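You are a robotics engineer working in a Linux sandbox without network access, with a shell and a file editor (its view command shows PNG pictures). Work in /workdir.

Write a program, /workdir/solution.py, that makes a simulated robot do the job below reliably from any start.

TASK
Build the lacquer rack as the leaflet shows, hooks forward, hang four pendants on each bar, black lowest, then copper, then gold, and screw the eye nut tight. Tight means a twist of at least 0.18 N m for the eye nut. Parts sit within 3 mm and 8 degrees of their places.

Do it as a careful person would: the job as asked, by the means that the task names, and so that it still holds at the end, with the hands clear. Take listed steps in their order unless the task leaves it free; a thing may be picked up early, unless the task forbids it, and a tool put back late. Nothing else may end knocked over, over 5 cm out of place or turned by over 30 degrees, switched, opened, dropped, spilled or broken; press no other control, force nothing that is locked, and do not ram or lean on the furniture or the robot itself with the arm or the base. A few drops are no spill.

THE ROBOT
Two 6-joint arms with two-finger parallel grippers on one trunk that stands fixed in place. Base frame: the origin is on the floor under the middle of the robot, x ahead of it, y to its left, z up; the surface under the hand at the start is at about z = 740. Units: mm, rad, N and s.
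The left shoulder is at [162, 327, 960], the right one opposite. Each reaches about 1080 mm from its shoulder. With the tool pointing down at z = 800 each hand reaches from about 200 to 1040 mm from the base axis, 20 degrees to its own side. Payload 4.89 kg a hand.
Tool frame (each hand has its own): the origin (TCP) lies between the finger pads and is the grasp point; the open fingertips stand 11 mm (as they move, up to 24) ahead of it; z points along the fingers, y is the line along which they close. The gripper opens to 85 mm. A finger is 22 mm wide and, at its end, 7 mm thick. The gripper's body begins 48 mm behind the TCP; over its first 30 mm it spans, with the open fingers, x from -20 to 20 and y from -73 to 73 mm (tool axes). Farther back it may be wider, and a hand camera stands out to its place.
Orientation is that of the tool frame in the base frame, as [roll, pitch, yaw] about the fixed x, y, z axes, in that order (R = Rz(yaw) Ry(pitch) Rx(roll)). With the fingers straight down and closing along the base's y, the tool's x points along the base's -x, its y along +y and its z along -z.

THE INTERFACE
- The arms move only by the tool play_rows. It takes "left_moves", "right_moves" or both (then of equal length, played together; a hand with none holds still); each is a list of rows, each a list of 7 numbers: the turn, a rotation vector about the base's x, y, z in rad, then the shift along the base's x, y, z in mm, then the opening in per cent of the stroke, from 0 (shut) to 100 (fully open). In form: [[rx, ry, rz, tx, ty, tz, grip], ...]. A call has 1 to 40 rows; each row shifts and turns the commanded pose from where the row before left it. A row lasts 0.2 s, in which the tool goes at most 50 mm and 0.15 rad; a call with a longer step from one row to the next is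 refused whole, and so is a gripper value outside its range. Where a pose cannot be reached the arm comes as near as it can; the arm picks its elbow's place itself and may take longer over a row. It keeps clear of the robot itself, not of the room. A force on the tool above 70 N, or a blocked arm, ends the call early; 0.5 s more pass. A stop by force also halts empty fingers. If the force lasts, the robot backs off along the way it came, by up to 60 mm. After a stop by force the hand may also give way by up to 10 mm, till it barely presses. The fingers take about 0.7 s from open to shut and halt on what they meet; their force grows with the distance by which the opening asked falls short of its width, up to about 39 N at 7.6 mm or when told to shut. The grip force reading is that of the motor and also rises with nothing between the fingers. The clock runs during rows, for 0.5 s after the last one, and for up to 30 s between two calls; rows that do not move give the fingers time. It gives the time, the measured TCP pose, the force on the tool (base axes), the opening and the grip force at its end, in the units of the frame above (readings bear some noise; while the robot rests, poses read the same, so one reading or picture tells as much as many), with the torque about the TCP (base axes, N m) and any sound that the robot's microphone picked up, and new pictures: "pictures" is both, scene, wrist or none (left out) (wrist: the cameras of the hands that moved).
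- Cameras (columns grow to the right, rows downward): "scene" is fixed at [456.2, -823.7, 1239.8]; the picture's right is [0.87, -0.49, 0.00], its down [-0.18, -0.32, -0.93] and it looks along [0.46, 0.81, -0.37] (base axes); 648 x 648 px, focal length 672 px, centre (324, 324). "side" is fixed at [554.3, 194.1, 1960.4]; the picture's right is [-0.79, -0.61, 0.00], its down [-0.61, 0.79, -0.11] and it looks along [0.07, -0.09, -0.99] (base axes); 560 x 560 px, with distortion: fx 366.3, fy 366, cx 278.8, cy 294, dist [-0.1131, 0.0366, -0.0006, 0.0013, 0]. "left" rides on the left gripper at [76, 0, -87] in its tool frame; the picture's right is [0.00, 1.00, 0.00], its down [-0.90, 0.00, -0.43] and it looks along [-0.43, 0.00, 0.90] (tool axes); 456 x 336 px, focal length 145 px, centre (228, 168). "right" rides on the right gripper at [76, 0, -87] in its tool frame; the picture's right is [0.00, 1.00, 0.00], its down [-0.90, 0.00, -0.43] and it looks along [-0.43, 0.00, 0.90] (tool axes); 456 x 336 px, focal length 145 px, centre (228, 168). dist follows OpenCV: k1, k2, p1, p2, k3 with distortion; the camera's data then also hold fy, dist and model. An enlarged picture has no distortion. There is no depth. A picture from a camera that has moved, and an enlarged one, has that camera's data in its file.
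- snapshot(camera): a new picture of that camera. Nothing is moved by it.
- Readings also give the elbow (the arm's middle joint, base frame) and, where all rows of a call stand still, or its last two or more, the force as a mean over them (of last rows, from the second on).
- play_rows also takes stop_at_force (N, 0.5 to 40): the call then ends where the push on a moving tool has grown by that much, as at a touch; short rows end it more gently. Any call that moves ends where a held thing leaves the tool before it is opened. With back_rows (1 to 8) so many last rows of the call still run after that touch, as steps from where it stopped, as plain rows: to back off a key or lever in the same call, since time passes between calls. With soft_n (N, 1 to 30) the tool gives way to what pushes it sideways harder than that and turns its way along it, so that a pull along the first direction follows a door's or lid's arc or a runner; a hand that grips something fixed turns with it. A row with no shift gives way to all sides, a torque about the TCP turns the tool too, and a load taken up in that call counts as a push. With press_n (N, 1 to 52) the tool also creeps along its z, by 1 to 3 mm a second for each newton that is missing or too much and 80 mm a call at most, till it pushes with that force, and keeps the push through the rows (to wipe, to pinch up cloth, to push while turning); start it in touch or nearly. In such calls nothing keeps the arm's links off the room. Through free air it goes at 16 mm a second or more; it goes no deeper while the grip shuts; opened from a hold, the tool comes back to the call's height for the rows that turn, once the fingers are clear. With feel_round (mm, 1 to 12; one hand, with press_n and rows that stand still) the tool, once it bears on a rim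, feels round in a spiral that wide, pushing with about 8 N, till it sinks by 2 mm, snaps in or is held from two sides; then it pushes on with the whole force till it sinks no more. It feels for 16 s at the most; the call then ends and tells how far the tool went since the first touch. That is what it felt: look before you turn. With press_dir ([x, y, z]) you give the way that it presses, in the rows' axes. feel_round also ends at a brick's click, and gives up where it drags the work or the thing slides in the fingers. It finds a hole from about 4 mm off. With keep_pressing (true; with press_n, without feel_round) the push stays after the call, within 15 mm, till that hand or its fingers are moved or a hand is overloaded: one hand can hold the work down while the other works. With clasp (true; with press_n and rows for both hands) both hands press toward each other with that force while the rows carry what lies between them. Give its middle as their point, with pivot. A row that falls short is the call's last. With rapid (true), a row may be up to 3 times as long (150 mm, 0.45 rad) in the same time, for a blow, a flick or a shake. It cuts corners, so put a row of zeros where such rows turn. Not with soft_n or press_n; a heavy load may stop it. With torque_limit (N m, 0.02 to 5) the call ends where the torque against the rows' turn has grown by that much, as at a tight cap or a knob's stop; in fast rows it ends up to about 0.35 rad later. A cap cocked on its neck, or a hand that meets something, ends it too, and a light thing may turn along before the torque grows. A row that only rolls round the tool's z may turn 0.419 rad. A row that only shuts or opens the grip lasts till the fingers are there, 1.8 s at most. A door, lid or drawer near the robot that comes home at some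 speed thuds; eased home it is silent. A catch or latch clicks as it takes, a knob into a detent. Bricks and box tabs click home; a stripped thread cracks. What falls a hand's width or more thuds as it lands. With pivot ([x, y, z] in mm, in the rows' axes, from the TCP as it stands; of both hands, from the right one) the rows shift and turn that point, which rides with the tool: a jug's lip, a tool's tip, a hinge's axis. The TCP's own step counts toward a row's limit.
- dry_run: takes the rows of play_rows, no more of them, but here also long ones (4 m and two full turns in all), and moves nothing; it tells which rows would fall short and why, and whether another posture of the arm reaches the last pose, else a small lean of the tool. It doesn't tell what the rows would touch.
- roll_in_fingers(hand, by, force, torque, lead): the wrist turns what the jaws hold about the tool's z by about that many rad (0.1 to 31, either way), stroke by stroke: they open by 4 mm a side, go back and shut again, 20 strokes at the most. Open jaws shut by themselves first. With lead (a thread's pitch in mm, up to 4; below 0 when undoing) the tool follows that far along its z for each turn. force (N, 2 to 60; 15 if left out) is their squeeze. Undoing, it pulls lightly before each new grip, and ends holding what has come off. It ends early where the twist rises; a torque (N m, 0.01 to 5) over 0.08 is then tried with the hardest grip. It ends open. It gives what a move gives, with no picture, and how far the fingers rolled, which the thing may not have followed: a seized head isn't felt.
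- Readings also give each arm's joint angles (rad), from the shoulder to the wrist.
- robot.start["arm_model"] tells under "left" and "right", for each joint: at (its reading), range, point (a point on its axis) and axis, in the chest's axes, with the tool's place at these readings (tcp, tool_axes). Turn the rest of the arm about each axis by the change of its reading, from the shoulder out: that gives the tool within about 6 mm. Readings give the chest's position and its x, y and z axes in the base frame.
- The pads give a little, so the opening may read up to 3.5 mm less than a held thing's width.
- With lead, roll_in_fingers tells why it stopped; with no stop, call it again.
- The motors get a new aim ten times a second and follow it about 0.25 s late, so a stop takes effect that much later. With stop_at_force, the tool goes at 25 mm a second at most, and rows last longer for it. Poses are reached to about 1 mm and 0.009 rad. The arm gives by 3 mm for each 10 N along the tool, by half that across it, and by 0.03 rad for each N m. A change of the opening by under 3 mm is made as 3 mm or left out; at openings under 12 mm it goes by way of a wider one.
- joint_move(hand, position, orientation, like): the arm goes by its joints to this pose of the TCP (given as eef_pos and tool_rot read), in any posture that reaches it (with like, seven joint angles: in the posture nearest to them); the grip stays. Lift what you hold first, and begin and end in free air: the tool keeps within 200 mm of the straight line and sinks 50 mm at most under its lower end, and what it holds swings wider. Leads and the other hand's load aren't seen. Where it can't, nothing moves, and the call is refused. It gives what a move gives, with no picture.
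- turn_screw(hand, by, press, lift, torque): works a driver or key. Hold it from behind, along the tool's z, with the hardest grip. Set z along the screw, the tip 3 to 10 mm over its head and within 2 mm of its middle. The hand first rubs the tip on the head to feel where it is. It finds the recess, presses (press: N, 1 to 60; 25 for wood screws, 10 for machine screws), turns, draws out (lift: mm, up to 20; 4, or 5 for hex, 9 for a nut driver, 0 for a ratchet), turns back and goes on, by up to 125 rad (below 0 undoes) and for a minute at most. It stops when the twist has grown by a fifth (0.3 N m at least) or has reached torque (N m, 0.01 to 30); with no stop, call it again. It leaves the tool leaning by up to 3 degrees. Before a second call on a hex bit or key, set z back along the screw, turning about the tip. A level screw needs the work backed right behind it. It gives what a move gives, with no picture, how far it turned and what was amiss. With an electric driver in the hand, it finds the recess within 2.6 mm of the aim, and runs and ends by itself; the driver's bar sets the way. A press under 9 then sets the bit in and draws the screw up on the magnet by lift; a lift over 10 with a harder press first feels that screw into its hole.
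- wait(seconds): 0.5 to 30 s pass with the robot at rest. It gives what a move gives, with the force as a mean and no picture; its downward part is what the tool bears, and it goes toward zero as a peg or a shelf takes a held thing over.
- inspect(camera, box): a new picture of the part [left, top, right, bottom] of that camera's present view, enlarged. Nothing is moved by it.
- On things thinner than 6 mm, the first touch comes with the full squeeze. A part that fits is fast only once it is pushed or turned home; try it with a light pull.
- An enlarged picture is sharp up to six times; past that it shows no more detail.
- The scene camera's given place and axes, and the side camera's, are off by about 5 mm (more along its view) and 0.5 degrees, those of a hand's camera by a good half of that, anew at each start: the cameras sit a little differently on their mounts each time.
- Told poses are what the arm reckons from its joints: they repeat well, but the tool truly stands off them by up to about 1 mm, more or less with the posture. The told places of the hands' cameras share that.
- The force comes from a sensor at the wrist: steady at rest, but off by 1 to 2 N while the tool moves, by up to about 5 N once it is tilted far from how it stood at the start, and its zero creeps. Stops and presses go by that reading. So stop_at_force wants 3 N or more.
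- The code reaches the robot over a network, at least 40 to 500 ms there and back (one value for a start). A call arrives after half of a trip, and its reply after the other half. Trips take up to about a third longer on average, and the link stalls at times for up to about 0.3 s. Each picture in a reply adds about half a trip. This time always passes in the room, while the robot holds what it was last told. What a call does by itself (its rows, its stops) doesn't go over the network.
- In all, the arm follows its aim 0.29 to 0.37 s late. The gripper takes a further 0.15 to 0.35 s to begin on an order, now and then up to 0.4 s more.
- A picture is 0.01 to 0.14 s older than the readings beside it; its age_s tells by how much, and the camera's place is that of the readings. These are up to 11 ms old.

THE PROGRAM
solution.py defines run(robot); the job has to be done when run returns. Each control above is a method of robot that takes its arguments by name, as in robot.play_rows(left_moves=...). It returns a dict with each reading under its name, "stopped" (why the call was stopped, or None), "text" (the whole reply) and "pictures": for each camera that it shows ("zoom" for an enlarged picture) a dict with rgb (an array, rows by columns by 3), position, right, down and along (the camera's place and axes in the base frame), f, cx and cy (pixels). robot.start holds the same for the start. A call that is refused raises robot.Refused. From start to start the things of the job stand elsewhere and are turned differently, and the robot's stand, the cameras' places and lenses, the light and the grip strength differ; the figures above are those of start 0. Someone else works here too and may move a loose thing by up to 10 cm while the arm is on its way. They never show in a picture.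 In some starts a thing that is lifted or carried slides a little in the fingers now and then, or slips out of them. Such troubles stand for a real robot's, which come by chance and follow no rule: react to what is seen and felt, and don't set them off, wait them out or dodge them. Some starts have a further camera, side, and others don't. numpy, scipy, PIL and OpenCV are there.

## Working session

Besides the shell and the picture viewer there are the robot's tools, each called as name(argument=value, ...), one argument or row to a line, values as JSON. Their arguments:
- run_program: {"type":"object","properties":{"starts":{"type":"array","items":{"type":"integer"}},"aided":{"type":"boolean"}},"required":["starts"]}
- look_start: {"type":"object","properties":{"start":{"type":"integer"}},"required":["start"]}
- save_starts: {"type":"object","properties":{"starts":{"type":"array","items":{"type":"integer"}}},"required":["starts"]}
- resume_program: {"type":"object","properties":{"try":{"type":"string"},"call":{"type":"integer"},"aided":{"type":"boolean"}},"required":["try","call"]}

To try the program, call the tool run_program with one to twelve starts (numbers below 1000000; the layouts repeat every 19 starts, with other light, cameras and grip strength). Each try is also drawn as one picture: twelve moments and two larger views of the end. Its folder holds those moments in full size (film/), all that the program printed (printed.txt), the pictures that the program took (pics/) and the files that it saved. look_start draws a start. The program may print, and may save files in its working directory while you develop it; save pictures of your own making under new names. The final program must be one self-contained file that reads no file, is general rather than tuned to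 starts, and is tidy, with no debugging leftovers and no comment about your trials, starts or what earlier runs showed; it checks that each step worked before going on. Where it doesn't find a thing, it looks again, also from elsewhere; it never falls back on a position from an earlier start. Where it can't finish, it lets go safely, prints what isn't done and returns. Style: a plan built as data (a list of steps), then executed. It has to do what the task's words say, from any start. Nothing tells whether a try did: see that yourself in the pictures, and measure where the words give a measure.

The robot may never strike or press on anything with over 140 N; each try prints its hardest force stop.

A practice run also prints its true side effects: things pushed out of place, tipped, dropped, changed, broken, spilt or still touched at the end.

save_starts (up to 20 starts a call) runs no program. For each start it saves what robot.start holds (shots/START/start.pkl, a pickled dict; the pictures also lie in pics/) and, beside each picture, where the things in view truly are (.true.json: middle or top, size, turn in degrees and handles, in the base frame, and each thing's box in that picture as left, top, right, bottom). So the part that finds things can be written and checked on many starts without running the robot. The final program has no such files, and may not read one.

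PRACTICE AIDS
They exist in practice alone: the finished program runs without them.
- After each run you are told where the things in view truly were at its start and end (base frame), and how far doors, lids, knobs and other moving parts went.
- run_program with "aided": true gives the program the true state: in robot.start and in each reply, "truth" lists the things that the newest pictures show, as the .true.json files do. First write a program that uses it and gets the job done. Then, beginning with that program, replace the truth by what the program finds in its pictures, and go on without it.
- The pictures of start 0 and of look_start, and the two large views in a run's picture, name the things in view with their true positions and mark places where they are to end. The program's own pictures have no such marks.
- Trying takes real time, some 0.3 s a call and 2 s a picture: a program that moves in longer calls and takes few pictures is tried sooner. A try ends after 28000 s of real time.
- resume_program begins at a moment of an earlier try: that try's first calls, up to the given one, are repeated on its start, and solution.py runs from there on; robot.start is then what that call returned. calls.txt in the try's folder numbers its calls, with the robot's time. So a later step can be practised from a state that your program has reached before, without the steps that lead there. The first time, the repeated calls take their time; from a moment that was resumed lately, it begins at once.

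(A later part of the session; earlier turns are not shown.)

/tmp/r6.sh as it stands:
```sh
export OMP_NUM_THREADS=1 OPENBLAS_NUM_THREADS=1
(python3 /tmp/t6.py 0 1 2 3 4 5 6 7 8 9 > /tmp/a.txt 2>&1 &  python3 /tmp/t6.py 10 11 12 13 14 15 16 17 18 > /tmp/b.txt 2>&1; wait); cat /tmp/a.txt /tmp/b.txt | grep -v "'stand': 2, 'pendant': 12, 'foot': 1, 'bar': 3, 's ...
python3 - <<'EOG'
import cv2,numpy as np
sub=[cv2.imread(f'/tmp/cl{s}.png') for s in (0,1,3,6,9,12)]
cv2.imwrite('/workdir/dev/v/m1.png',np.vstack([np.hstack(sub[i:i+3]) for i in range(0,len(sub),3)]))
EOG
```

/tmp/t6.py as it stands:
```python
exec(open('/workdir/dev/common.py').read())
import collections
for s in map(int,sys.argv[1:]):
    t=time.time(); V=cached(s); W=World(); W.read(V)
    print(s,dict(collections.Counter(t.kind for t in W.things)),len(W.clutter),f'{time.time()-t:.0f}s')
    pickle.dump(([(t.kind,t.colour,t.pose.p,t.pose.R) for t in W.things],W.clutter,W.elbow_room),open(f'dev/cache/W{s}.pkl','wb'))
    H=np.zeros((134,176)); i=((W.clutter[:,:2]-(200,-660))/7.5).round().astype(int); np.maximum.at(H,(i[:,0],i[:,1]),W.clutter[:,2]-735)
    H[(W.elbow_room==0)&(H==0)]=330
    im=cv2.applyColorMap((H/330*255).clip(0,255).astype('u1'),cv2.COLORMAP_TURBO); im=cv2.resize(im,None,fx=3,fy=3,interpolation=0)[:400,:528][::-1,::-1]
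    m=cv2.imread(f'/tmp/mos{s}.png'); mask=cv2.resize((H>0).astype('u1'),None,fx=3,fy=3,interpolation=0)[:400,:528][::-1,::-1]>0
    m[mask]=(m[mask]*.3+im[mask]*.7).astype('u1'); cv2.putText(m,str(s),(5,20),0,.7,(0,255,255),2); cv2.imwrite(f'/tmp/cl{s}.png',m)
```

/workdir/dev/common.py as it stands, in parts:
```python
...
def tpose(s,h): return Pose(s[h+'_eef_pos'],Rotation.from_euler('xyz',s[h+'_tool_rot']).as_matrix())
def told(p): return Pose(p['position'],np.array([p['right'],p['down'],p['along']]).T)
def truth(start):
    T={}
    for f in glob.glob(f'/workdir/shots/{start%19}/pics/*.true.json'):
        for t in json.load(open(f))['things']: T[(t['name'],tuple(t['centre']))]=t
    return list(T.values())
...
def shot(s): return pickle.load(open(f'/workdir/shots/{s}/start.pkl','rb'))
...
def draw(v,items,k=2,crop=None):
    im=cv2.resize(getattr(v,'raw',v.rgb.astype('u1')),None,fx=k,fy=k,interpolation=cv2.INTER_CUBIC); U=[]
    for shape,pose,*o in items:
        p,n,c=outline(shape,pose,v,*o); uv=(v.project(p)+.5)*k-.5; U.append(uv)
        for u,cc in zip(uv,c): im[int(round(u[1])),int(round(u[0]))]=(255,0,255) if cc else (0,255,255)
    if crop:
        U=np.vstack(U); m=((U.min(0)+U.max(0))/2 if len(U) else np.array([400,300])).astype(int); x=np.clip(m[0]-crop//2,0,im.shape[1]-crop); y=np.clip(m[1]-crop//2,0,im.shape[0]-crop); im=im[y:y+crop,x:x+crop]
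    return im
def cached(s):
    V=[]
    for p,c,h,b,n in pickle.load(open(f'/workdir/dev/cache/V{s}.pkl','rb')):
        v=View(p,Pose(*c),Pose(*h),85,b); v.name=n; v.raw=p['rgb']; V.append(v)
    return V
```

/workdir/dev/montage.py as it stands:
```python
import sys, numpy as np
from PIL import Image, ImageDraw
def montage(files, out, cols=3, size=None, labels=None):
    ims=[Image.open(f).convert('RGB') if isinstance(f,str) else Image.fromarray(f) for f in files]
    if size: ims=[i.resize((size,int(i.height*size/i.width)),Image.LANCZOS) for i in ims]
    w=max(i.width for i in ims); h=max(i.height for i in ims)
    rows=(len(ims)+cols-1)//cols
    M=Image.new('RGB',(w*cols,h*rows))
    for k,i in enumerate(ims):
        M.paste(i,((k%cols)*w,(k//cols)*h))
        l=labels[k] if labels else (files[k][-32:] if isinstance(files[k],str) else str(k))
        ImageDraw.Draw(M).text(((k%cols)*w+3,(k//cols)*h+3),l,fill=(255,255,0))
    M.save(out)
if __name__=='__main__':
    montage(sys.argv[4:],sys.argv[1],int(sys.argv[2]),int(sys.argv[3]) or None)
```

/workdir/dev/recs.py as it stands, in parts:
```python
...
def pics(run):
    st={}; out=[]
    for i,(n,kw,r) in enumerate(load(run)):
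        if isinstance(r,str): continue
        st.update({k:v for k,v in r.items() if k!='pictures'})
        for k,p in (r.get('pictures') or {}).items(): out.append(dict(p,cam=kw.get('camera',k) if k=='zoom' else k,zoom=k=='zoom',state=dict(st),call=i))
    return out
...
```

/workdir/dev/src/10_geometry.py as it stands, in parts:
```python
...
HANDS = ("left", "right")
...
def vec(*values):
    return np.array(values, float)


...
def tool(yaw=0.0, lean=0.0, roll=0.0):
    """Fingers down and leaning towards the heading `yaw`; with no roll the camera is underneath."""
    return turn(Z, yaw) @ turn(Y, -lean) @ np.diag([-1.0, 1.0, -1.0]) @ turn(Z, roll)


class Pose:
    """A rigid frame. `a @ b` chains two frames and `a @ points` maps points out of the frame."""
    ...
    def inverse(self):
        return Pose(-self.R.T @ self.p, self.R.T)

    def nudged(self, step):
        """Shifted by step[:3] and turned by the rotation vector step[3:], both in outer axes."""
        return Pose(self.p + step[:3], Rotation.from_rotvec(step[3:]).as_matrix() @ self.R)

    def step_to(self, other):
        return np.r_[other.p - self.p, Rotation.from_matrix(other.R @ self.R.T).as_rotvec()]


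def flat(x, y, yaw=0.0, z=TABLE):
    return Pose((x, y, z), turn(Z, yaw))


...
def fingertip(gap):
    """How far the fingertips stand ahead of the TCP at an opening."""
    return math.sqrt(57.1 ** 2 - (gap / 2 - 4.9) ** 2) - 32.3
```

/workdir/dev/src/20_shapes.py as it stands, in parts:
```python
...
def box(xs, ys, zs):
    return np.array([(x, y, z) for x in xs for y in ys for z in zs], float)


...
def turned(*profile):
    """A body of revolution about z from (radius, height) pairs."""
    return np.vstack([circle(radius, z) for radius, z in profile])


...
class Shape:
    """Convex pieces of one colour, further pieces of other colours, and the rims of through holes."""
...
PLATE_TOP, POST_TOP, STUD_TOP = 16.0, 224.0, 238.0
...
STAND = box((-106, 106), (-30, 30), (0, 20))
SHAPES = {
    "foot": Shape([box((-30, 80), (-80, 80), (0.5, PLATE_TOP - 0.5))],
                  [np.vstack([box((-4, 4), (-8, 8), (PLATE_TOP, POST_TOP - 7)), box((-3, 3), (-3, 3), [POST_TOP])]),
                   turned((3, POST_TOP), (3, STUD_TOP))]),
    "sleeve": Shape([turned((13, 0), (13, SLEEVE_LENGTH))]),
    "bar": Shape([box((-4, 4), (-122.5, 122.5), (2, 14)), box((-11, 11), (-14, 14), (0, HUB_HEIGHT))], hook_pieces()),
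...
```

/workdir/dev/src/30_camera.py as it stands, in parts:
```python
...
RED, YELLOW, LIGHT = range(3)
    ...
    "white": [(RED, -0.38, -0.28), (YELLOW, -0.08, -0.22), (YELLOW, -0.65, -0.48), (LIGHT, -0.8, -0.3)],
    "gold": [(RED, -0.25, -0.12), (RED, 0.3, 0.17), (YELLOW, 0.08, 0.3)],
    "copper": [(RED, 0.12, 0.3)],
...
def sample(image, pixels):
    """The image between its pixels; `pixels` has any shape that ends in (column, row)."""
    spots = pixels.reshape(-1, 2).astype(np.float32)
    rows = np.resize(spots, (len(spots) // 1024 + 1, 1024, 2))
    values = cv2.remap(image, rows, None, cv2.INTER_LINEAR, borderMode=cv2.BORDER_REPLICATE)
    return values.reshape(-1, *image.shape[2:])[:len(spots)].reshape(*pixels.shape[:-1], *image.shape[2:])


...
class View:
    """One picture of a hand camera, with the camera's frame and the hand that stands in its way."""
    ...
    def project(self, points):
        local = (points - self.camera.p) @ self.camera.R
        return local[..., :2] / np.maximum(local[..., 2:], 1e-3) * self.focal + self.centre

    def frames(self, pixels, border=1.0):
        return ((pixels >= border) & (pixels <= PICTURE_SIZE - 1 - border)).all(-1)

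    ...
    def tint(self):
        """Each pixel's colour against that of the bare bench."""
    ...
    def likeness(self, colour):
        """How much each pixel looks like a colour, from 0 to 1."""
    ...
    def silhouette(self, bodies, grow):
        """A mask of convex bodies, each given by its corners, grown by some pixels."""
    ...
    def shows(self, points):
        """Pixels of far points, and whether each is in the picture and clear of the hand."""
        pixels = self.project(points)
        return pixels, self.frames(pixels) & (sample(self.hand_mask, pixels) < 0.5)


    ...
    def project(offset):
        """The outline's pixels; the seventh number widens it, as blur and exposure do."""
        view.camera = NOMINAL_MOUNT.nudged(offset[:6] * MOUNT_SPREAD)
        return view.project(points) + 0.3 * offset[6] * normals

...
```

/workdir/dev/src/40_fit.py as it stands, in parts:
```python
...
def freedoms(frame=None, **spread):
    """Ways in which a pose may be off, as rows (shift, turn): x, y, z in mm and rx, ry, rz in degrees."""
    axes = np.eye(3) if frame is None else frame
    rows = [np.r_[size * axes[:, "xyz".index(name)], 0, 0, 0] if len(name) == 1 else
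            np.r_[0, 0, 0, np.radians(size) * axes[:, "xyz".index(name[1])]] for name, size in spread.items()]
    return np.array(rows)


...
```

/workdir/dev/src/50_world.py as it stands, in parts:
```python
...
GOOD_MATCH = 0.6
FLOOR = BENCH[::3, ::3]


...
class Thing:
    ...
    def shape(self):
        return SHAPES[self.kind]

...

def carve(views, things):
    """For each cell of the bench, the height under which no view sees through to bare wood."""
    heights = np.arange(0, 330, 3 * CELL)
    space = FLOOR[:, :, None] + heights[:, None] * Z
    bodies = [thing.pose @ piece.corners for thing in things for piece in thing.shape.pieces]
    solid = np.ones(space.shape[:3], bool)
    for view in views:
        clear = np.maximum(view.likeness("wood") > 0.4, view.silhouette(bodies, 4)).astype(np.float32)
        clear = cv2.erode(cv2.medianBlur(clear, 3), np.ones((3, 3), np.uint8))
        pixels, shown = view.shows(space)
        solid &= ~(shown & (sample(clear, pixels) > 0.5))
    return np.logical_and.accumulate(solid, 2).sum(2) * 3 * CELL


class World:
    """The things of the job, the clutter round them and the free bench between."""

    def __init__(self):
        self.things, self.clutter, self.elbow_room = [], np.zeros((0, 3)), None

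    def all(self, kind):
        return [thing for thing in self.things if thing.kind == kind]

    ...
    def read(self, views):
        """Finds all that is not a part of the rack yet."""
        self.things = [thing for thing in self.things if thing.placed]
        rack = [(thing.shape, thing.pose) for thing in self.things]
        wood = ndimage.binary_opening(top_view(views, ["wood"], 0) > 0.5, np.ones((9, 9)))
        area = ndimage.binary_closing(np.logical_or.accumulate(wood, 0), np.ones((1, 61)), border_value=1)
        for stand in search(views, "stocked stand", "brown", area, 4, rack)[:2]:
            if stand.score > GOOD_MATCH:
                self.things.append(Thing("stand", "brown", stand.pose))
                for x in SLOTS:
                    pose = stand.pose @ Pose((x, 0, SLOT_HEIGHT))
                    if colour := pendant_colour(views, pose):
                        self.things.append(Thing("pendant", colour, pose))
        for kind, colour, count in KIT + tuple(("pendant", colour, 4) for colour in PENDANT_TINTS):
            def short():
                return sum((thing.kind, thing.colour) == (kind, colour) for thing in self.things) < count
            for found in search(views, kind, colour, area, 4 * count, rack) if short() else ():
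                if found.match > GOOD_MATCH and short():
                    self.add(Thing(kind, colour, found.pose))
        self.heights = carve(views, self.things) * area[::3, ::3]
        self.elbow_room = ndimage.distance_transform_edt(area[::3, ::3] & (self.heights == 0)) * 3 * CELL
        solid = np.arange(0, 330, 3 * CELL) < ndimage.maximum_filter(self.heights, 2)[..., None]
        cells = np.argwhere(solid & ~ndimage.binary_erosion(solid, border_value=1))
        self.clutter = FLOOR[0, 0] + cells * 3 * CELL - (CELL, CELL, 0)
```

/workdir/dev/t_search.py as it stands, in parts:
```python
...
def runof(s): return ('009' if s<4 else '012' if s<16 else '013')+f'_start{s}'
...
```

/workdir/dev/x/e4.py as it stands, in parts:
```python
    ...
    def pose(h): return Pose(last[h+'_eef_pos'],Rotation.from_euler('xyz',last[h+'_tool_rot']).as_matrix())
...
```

View /workdir/dev/v/m1.png

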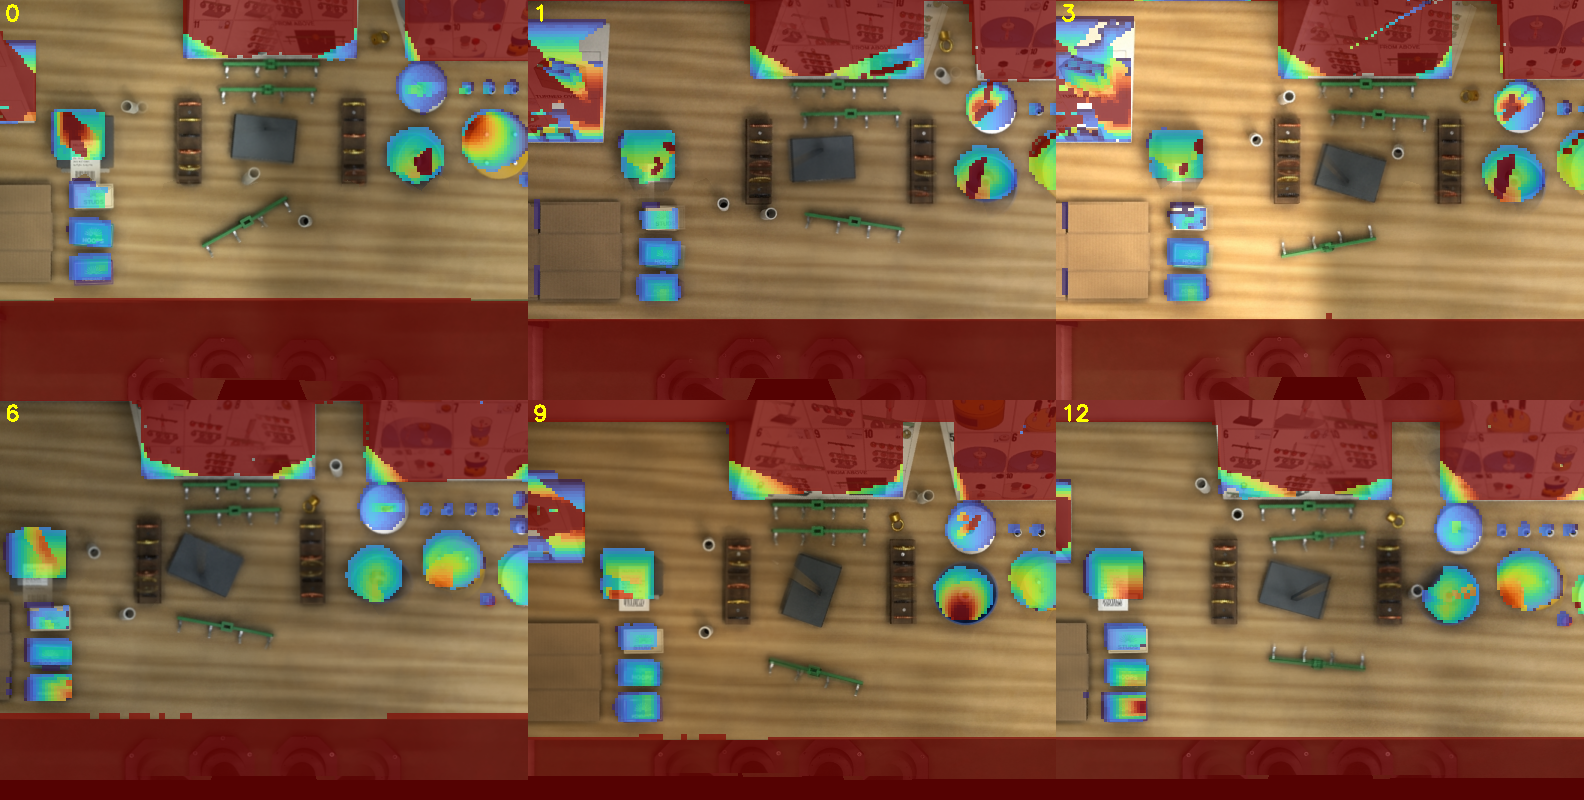

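```bash
cd /workdir; python3 - <<'EOF'
p='/workdir/dev/src/50_world.py'; s=open(p).read()
old=s[s.index("def carve("):s.index("class World")]
new='''def carve(views, things):
    """How high the clutter may stand over each cell of the floor plan.

    It ends where a view sees through to bare wood, and is tall only where the views agree on its colour."""
    space = FLOOR[:, :, None] + LEVELS[:, None] * Z
    bodies = [thing.pose @ piece.corners for thing in things for piece in thing.shape.pieces]
    solid, seen = np.ones(space.shape[:3], bool), np.zeros(space.shape[:3], int)
    bounds = np.full((*space.shape[:3], 4), -9, np.float32)
    for view in views:
        clear = np.maximum(view.likeness("wood") > 0.4, view.silhouette(bodies, 4)).astype(np.float32)
        clear = cv2.erode(cv2.medianBlur(clear, 3), np.ones((3, 3), np.uint8))
        hues = cv2.erode(np.dstack([view.tint[..., :2], -view.tint[..., :2]]), np.ones((5, 5), np.uint8))
        pixels, shown = view.shows(space)
        solid[shown] &= sample(clear, pixels[shown]) < 0.5
        bounds[shown] = np.maximum(bounds[shown], sample(hues, pixels[shown]))
        seen += shown
    agreed = (seen >= 2) & ((bounds[..., :2] + bounds[..., 2:]).max(-1) < 0.2) | (LEVELS < 110)
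    return (np.logical_and.accumulate(solid, 2) * agreed * (LEVELS + LEVELS[1])).max(2)


'''
s=s.replace(old,new)
s=s.replace("FLOOR = BENCH[::3, ::3]\n","FLOOR, LEVELS = BENCH[::3, ::3], np.arange(0, 330, 3 * CELL)\n")
s=s.replace("solid = np.arange(0, 330, 3 * CELL) < ndimage","solid = LEVELS < ndimage")
open(p,'w').write(s)
EOF
bash /tmp/r6.sh
```

```text
9 {'stand': 2, 'pendant': 12, 'foot': 1, 'bar': 3, 'sleeve': 3, 'nut': 1} 16264 8s
```

View /workdir/dev/v/m1.png

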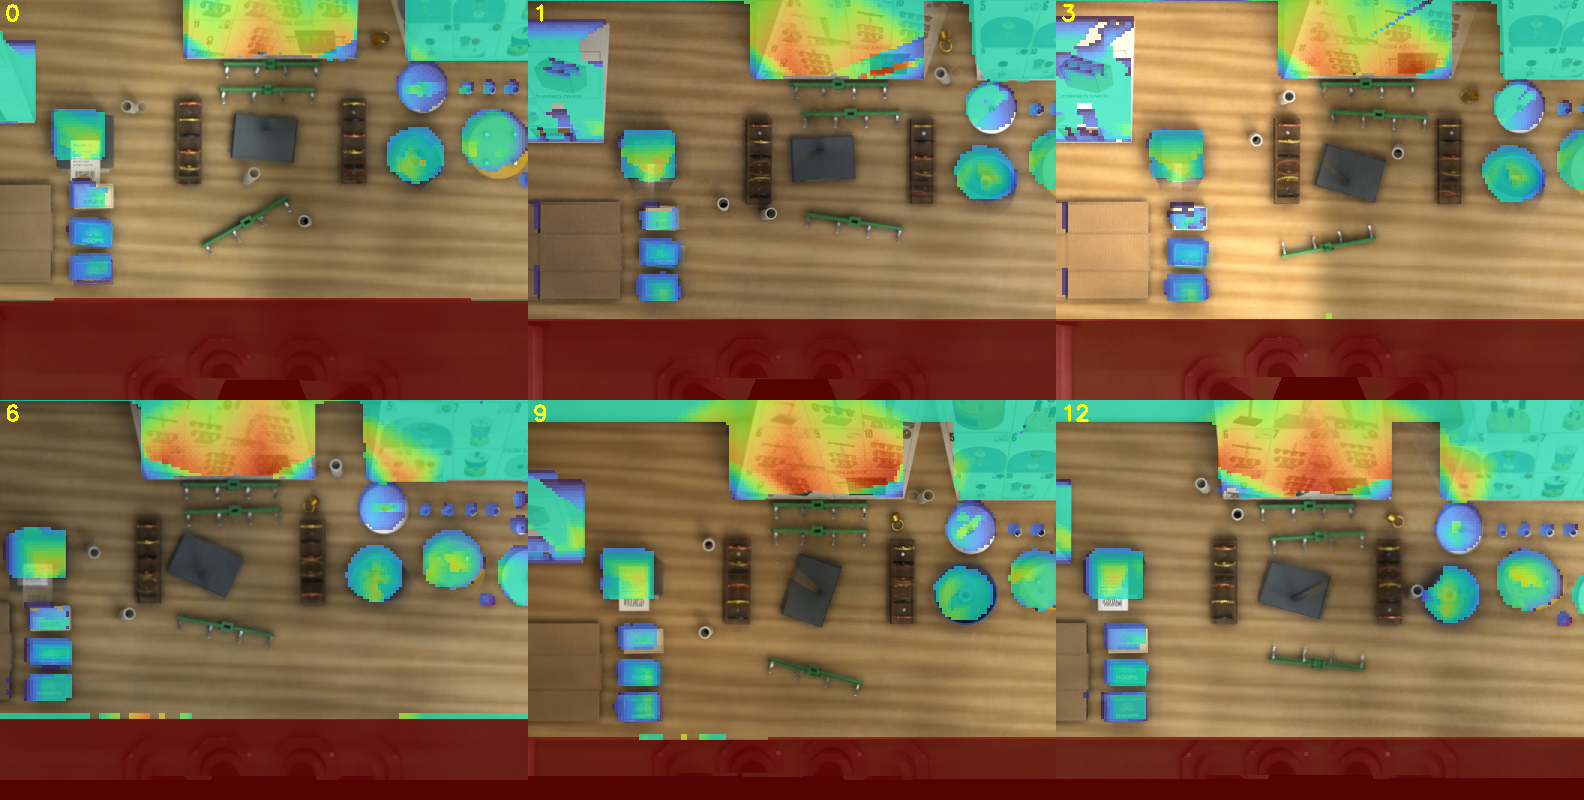

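```bash
cd /workdir; python3 - <<'EOF'
p='/workdir/dev/src/50_world.py'; s=open(p).read()
s=s.replace('''    agreed = (seen >= 2) & ((bounds[..., :2] + bounds[..., 2:]).max(-1) < 0.2) | (LEVELS < 110)
    return (np.logical_and.accumulate(solid, 2) * agreed * (LEVELS + LEVELS[1])).max(2)
''','''    differ = ((bounds[..., :2] + bounds[..., 2:]).max(-1) > 0.2) & (LEVELS > 110)
    possible = ~np.logical_or.accumulate(differ, 2) | (seen >= 2) & ~differ
    return (np.logical_and.accumulate(solid, 2) * possible * (LEVELS + LEVELS[1])).max(2)
''')
s=s.replace('''        self.heights = carve(views, self.things) * area[::3, ::3]
        self.elbow_room = ndimage.distance_transform_edt(area[::3, ::3] & (self.heights == 0)) * 3 * CELL
        solid = LEVELS < ndimage.maximum_filter(self.heights, 2)[..., None]
''','''        area = ndimage.binary_erosion(area[::3, ::3], iterations=2, border_value=1)
        heights = carve(views, self.things) * area
        self.elbow_room = ndimage.distance_transform_edt(area & (heights == 0)) * 3 * CELL
        solid = LEVELS < ndimage.maximum_filter(heights, 2)[..., None]
''')
open(p,'w').write(s)
EOF
bash /tmp/r6.sh
cp /tmp/t6.py dev/t_world.py
```

```text
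9 {'stand': 2, 'pendant': 12, 'foot': 1, 'bar': 3, 'sleeve': 3, 'nut': 1} 20181 9s
```

View /workdir/dev/v/m1.png

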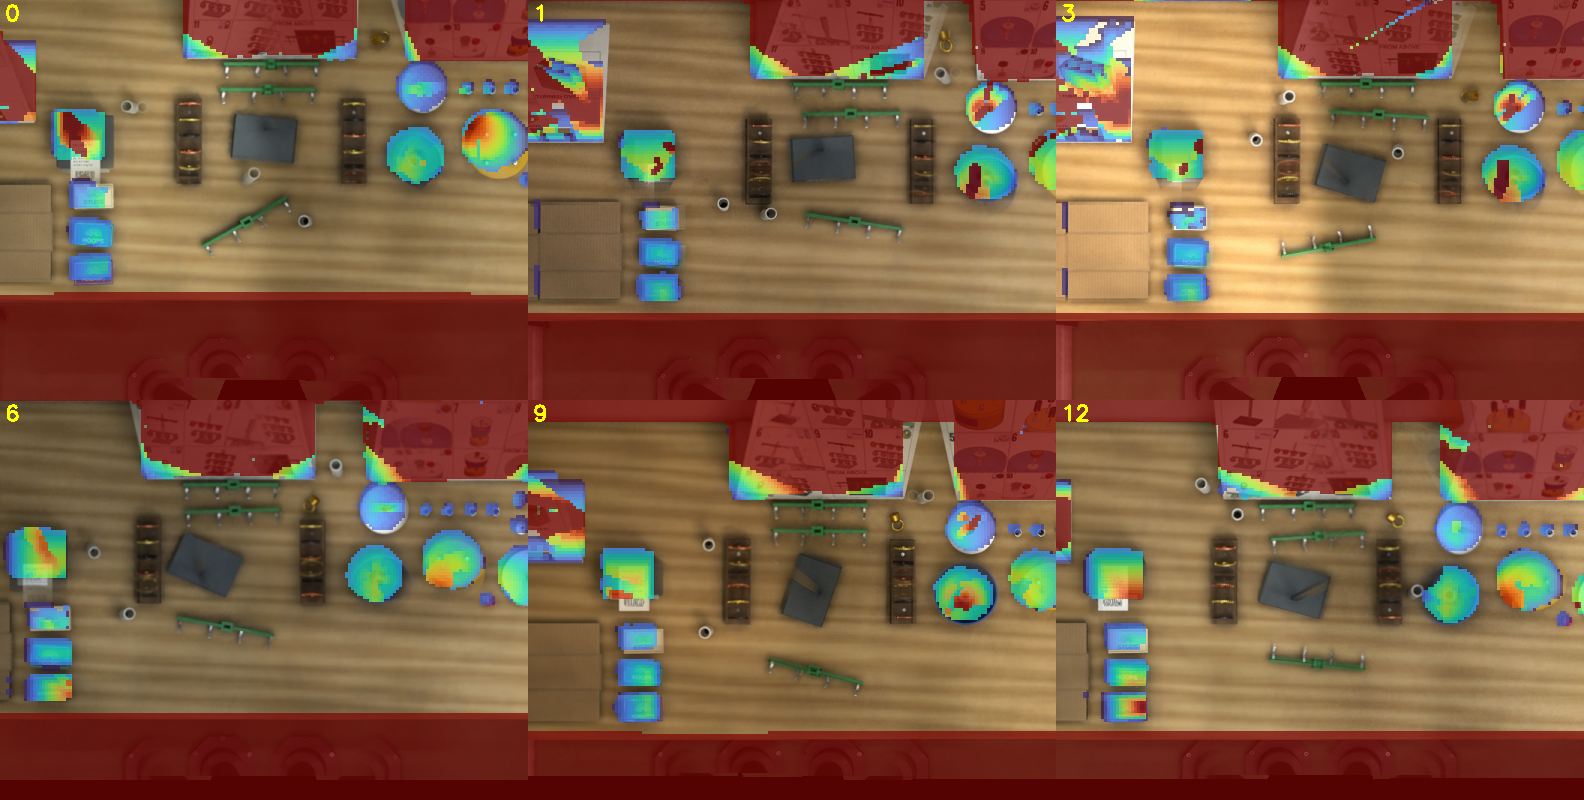

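```bash
cd /workdir; python3 - <<'EOF'
p='/workdir/dev/src/50_world.py'; s=open(p).read()
s=s.replace('''    possible = ~np.logical_or.accumulate(differ, 2) | (seen >= 2) & ~differ
    return (np.logical_and.accumulate(solid, 2) * possible * (LEVELS + LEVELS[1])).max(2)
''','''    tops = np.logical_and.accumulate(solid, 2) * (LEVELS + LEVELS[1])
    agreed = (tops * ((seen >= 2) & ~differ | (LEVELS <= 110))).max(2)
    unseen = (tops * ~np.logical_or.accumulate(differ, 2)).max(2)
    return np.maximum(agreed, ndimage.grey_opening(unseen, 11, mode="nearest"))
''')
s=s.replace('''It ends where a view sees through to bare wood, and is tall only where the views agree on its colour."""''','''It ends where a view sees through to bare wood. It is tall only where the views agree on its colour,
    or where it is broad and reaches out of the pictures."""''')
open(p,'w').write(s)
EOF
bash /tmp/r6.sh; python3 - <<'EOF'
exec(open('/workdir/dev/common.py').read())
for k,v in shot(0)['arm_model']['right'].items(): print(k,v)
EOF
grep -h "keeps clear\|robot itself\|fall short\|short" -r runs/*/printed.txt | head -5
```

```text
9 {'stand': 2, 'pendant': 12, 'foot': 1, 'bar': 3, 'sleeve': 3, 'nut': 1} 17521 9s
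at [0.08709, -0.06912, 0.0, 1.81322, 1.74376, 1.57045, 0.08779]
range [[-2.96706, 2.96706], [-1.65806, 1.95477], [0.0, 0.0], [0.03491, 2.86234], [-1.15192, 4.76475], [-2.96706, 2.96706], [-3.05433, 3.05433]]
point [[60.0, -420.0, 0.0], [48.0, -282.5, 0.0], [48.0, -282.5, 0.0], [30.2, -415.6, 424.0], [414.8, -382.0, 356.4], [403.8, -255.5, 356.4], [503.4, -246.7, 256.4]]
axis [[0.0, 0.0, 1.0], [-0.087, 0.9962, 0.0], [0.0, 0.0, 0.0], [-0.087, 0.9962, 0.0], [0.087, -0.9962, 0.0], [-0.9962, -0.087, 0.0004], [-0.0004, 0.0003, -1.0]]
slides [False, False, False, False, False, False, False]
tcp [503.3, -246.7, 114.3]
tool_axes [[-1.0, 0.0006, 0.0004], [0.0006, 1.0, 0.0003], [-0.0004, 0.0003, -1.0]]
```

```bash
cd /workdir; cat > /tmp/t7.py <<'EOF'
exec(open('/workdir/dev/common.py').read())
P=recs.pics('010_start5')+recs.pics('011_start5')
Zs=[i for i,p in enumerate(P) if p['zoom'] and p['cam'] in HANDS]
M={}
for i in Zs:
    p=P[i]; h=p['cam']; T=tpose(p['state'],h); m=T.inverse()@told(p)
    M.setdefault(h,m); print(i,p['call'],h,round(p['f']),T.p,M[h].step_to(m)*[1,1,1,1e3,1e3,1e3],p['state'][h+'_finger_gap']) if i in Zs[:8] else None
montage([P[i]['rgb'] for i in Zs],'/workdir/dev/v/m1.png',6,300,[f"{i}" for i in Zs])
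EOF
python3 /tmp/t7.py
```

```text
0 4 left 436 [751.6 156.5 886.7] [ 0.  0.  0.  0. -0.  0.] 47.2
1 10 left 436 [ 536.7   29.  1029.9] [-0.17 -0.52  0.42 -2.01 -0.59 -0.11] 25.7
2 17 right 290 [873.5  18.4 857.5] [0. 0. 0. 0. 0. 0.] 38.2
3 23 right 581 [ 546.2   17.3 1010.3] [ 0.32 -0.13  0.38  0.87  1.42  0.27] 21.8
6 32 left 436 [784.6 332.  886.7] [ 0.09 -0.54  0.2  -2.84  1.14 -0.47] 46.4
7 38 left 436 [ 536.8   28.9 1029.9] [-0.14 -0.42  0.46 -2.34 -0.   -0.53] 25.7
8 45 right 436 [904.   -8.6 829.6] [ 0.31  0.37 -0.1   1.65  2.43 -2.35] 21.4
9 49 right 436 [903.4  -7.5 769.7] [ 0.51  0.34 -0.09  1.58  1.4  -1.6 ] 4.7
```

View /workdir/dev/v/m1.png

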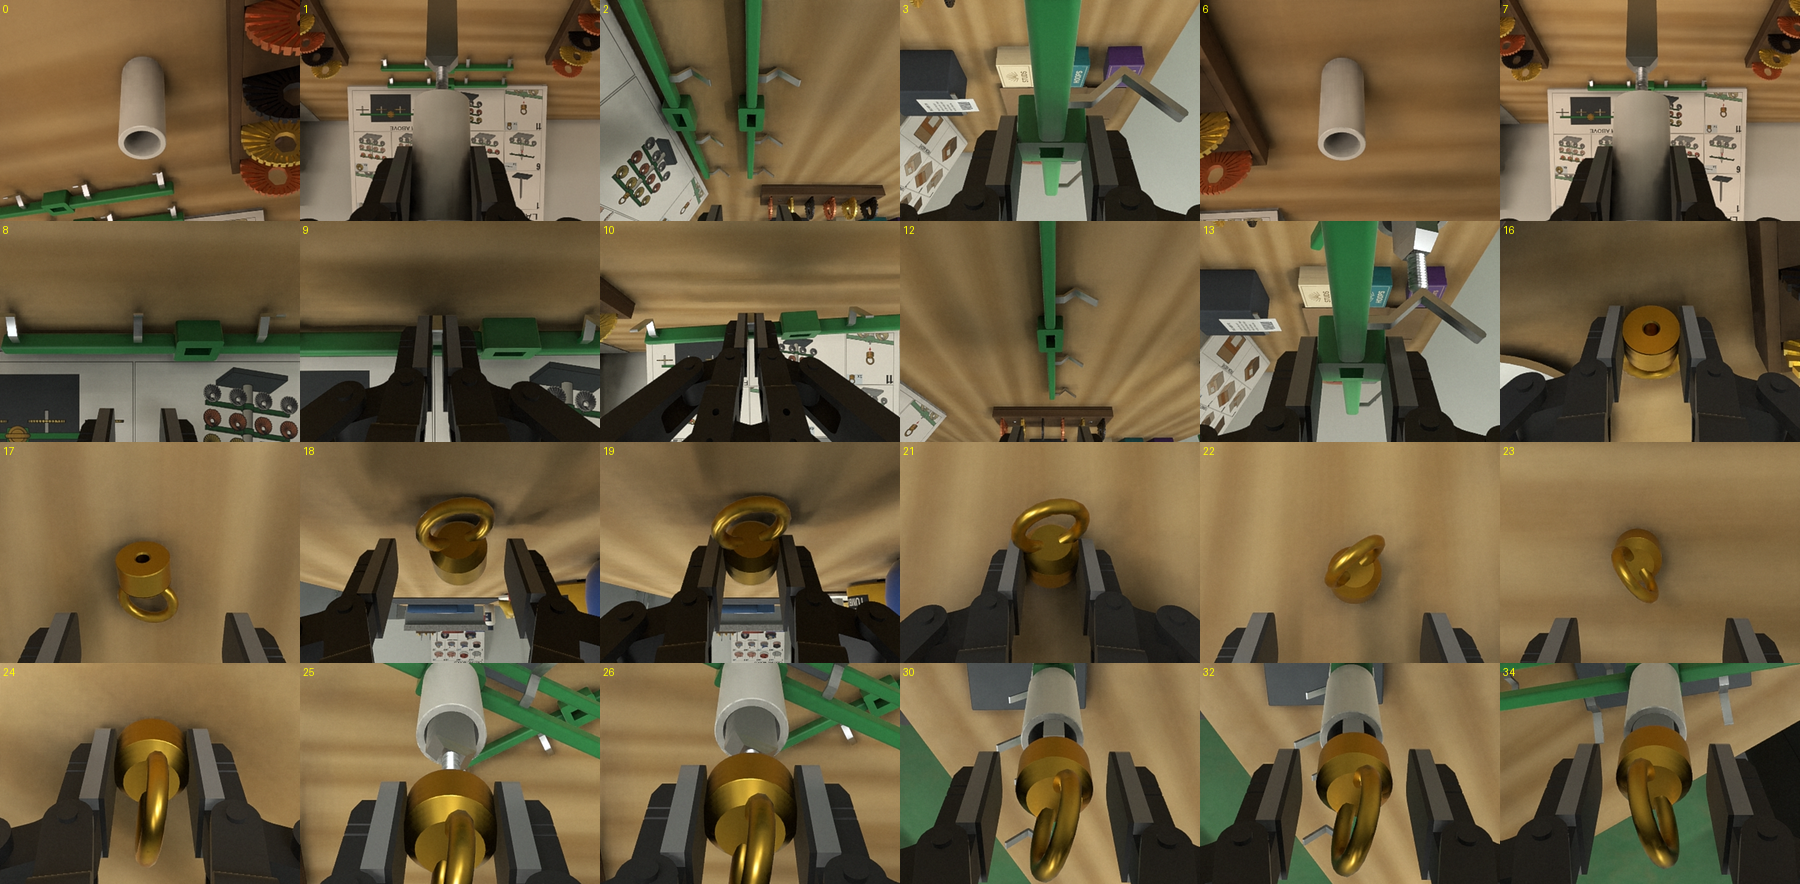

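```bash
cd /workdir; cat > /tmp/t8.py <<'EOF'
exec(open('/workdir/dev/t_search.py').read().split("if __name__")[0])
E={0:[],1:[]}
for s in (0,4,5,9,11,13):
    V=cached(s); P=[p for p in recs.pics(runof(s)) if p['cam'] in HANDS and 200<p['f']<280]
    D={h:[] for h in HANDS}
    for v,p in zip(V,P): D[v.name].append(NOMINAL_MOUNT.step_to(v.hand_pose.inverse()@told(p)))
    if s==0: print(np.array(D['left'])*[1,1,1,1e3,1e3,1e3],P[0]['right'],P[0]['position'],P[0].get('age_s'))
    for mode in (0,1):
        if mode:
            for v,p in zip(V,P):
                mount=v.hand_pose.inverse()@v.camera; v.hand_pose=told(p)@NOMINAL_MOUNT.nudged(np.mean(D[v.name],0)).inverse(); v.camera=v.hand_pose@mount
        for k,T in map(tpart,truth(s)):
            if k=='bar':
                for v in V:
                    if v.frames(v.project(T.p),60):
                        f=fit(SHAPES[k],'green',T,[v],freedoms(x=2,y=2,rz=1))
                        if f.match>.7: E[mode].append((s,v.name=='left',*(f.pose.p-T.p)[:2]))
for m in E:
    e=np.array(E[m]); r=np.vstack([e[(e[:,0]==s)&(e[:,1]==h),2:]-e[(e[:,0]==s)&(e[:,1]==h),2:].mean(0) for s in set(e[:,0]) for h in (0,1)]); print(m,len(e),np.sqrt((e[:,2:]**2).mean(0)),r.std(0))
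EOF
python3 /tmp/t8.py
```

```text
[[ 0.07 -0.31  0.05  1.47  0.68  0.18]
 [-0.23  0.04 -0.05  1.21 -0.64 -0.12]
 [-0.47 -0.11  0.35 -1.67  1.79  0.7 ]
 [-0.53 -0.18 -0.25 -2.32  0.64  0.83]
 [ 0.08  0.5   0.27 -0.08 -0.52  0.71]
 [ 0.5   0.2   0.29 -0.98 -1.55  0.76]] [0. 1. 0.] [ 344.   399.4 1137.3] 0.04
0 35 [0.7  0.95] [0.59 0.41]
1 35 [0.71 0.95] [0.61 0.31]
```

```bash
cd /workdir; python3 - <<'EOF'
p='/workdir/dev/src/30_camera.py'; s=open(p).read()
s=s.replace('''    "gold": [''','''    "steel": [(RED, -0.5, -0.38), (RED, 0.0, -0.08), (YELLOW, -0.05, -0.18)],
    "gold": [''')
open(p,'w').write(s)
p='/workdir/dev/src/20_shapes.py'; s=open(p).read()
old=s[s.index('    "foot": Shape('):s.index('    "sleeve": Shape(')]
s=s.replace(old,'''    "foot": Shape([box((-30, 80), (-80, 80), (0.5, PLATE_TOP - 0.5))], POST),
    "post": Shape(POST),
''')
s=s.replace('''SHAPES = {''','''POST = [np.vstack([box((-4, 4), (-8, 8), (PLATE_TOP, POST_TOP - 7)), box((-3, 3), (-3, 3), [POST_TOP])]),
        turned((3, POST_TOP), (3, STUD_TOP))]
SHAPES = {''')
open(p,'w').write(s)
EOF
cat > /tmp/t9.py <<'EOF'
exec(open('/workdir/dev/common.py').read())
P=recs.pics('010_start5')+recs.pics('011_start5')
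V=cached(5); M={v.name:v.hand_pose.inverse()@v.camera for v in V}; B={v.name:v.bench for v in V}
def at(point,R,intool): return Pose(vec(*point)-R@vec(*intool),R)
def view(i):
    p=P[i]; h=p['cam']; T=tpose(p['state'],h); v=View(p,T@M[h],T,p['state'][h+'_finger_gap'],B[h]); v.raw=p['rgb']; return v
ims=[]
for i,kind,g,post in ((1,'sleeve',at((0,0,36),tool(0,40),(0,0,14)),(545.8,29.3)),(7,'sleeve',at((0,0,36),tool(0,40),(0,0,14)),(545.8,29.3)),(3,'bar',at((0,0,14.5),tool(-90,40),(0,0,18)),None),(13,'bar',at((0,0,14.5),tool(-90,40),(0,0,18)),(527.4,-1.3)),(24,'nut',at((0,0,3),tool(90),(0,0,fingertip(26))),None),(25,'nut',at((0,0,3),tool(90),(0,0,fingertip(26))),(527.4,-1.3))):
    v=view(i); T=v.hand_pose; N=T@g.inverse(); free=freedoms(T.R,x=2,y=.4,z=2,ry=4,rx=.5,rz=.5)
    if kind=='nut': free=np.vstack([free,freedoms(N.R,rz=10)])
    out=[]
    for d in ((0,0,0,0),(3,0,0,0),(0,-3,0,0),(0,0,.1,0),(-2,2,-.07,0)):
        f=fit(SHAPES[kind],dict(sleeve='white',bar='green',nut='gold')[kind],N.nudged(np.r_[T.R@vec(d[0],0,d[1]),T.R[:,1]*d[2]]),[v],free)
        st=N.step_to(f.pose); out.append(f'{(st[:3]@N.R).round(1)} {np.degrees(st[3:]@T.R[:,1]):.1f} m{f.match:.2f}')
        if not any(d): F=f
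    print(i,kind,' | '.join(out)); items=[(SHAPES[kind],F.pose)]
    if post:
        out=[]
        for d in ((0,0),(2,0),(0,-2)):
            f=fit(SHAPES['post'],'steel',flat(post[0]+d[0],post[1]+d[1],180),[v],freedoms(x=1.5,y=1.5,z=.4),[(SHAPES[kind],F.pose)]); out.append(f'{(f.pose.p-(*post,740)).round(1)} m{f.match:.2f} n{f.count}')
        print('   post',' | '.join(out)); items.append((SHAPES['post'],f.pose,[(SHAPES[kind],F.pose)]))
    ims.append(draw(v,items,1))
montage(ims,'/workdir/dev/v/m1.png',3,None,None)
EOF
python3 /tmp/t9.py
```

```text
1 sleeve [-3.1 -0.4  2.1] 0.6 m0.32 | [-5.6 -0.5 -1.4] 0.7 m0.32 | [-5.4 -0.6  3.3] 0.8 m0.37 | [-1.2 -0.2  0.8] 3.7 m0.30 | [ 0.1 -0.1  1.1] -1.8 m0.33
   post [ 3.2 -0.4  0.7] m0.70 n76 | [ 3.5 -0.4  0.5] m0.70 n76 | [ 3.2 -0.4  0.7] m0.70 n76
7 sleeve [-0.8 -0.1  1.6] 0.6 m0.37 | [-1.6 -0.2  1.7] 2.2 m0.39 | [-5.4 -0.6  3.7] 2.7 m0.40 | [-1.3 -0.2  0.8] 5.1 m0.39 | [ 0.5 -0.1  1.3] -1.6 m0.38
   post [ 2.9 -0.7  0.7] m0.74 n80 | [ 3.3 -0.7  0.5] m0.74 n79 | [ 3.  -0.7  0.7] m0.74 n80
3 bar [ 0.2 -3.   0.2] -0.1 m0.88 | [0.  0.9 0.5] -0.4 m0.83 | [0.  1.  0.6] -0.4 m0.83 | [ 0.1 -2.7  0.1] 0.5 m0.89 | [ 0.2 -3.2  0.1] -0.1 m0.88
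13 bar [ 0.1 -3.6 -0.4] 0.9 m0.88 | [ 0.1 -0.2  0. ] -0.0 m0.84 | [ 0.  -0.1  0.1] -0.0 m0.84 | [ 0.1 -3.6 -0.4] 1.0 m0.87 | [ 0.2 -4.1 -0.3] 0.3 m0.86
   post [-1.6  4.2  0.2] m0.57 n85 | [-1.5  3.9  0.2] m0.57 n84 | [-1.4  3.1  0.3] m0.54 n86
24 nut [-0.1  0.2  2.5] -0.0 m0.74 | [-0.1  0.1  2.6] -0.1 m0.74 | [-0.1  0.1  2.7] -0.3 m0.74 | [-0.2  0.3  2.2] 0.6 m0.73 | [-0.1  1.3  1.5] -4.9 m0.68
25 nut [-0.   0.3  2.3] 0.7 m0.76 | [-0.1  0.3  2.3] 0.2 m0.85 | [-0.1  0.2  2.5] 1.2 m0.76 | [-0.   0.2  2.4] 1.5 m0.77 | [-0.1  0.5  2.1] 0.1 m0.76
   post [ 0.5 -0.2  0.1] m0.19 n112 | [ 0.6 -0.2 -0. ] m0.19 n112 | [-2.3 -4.5 -0.1] m0.35 n118
```

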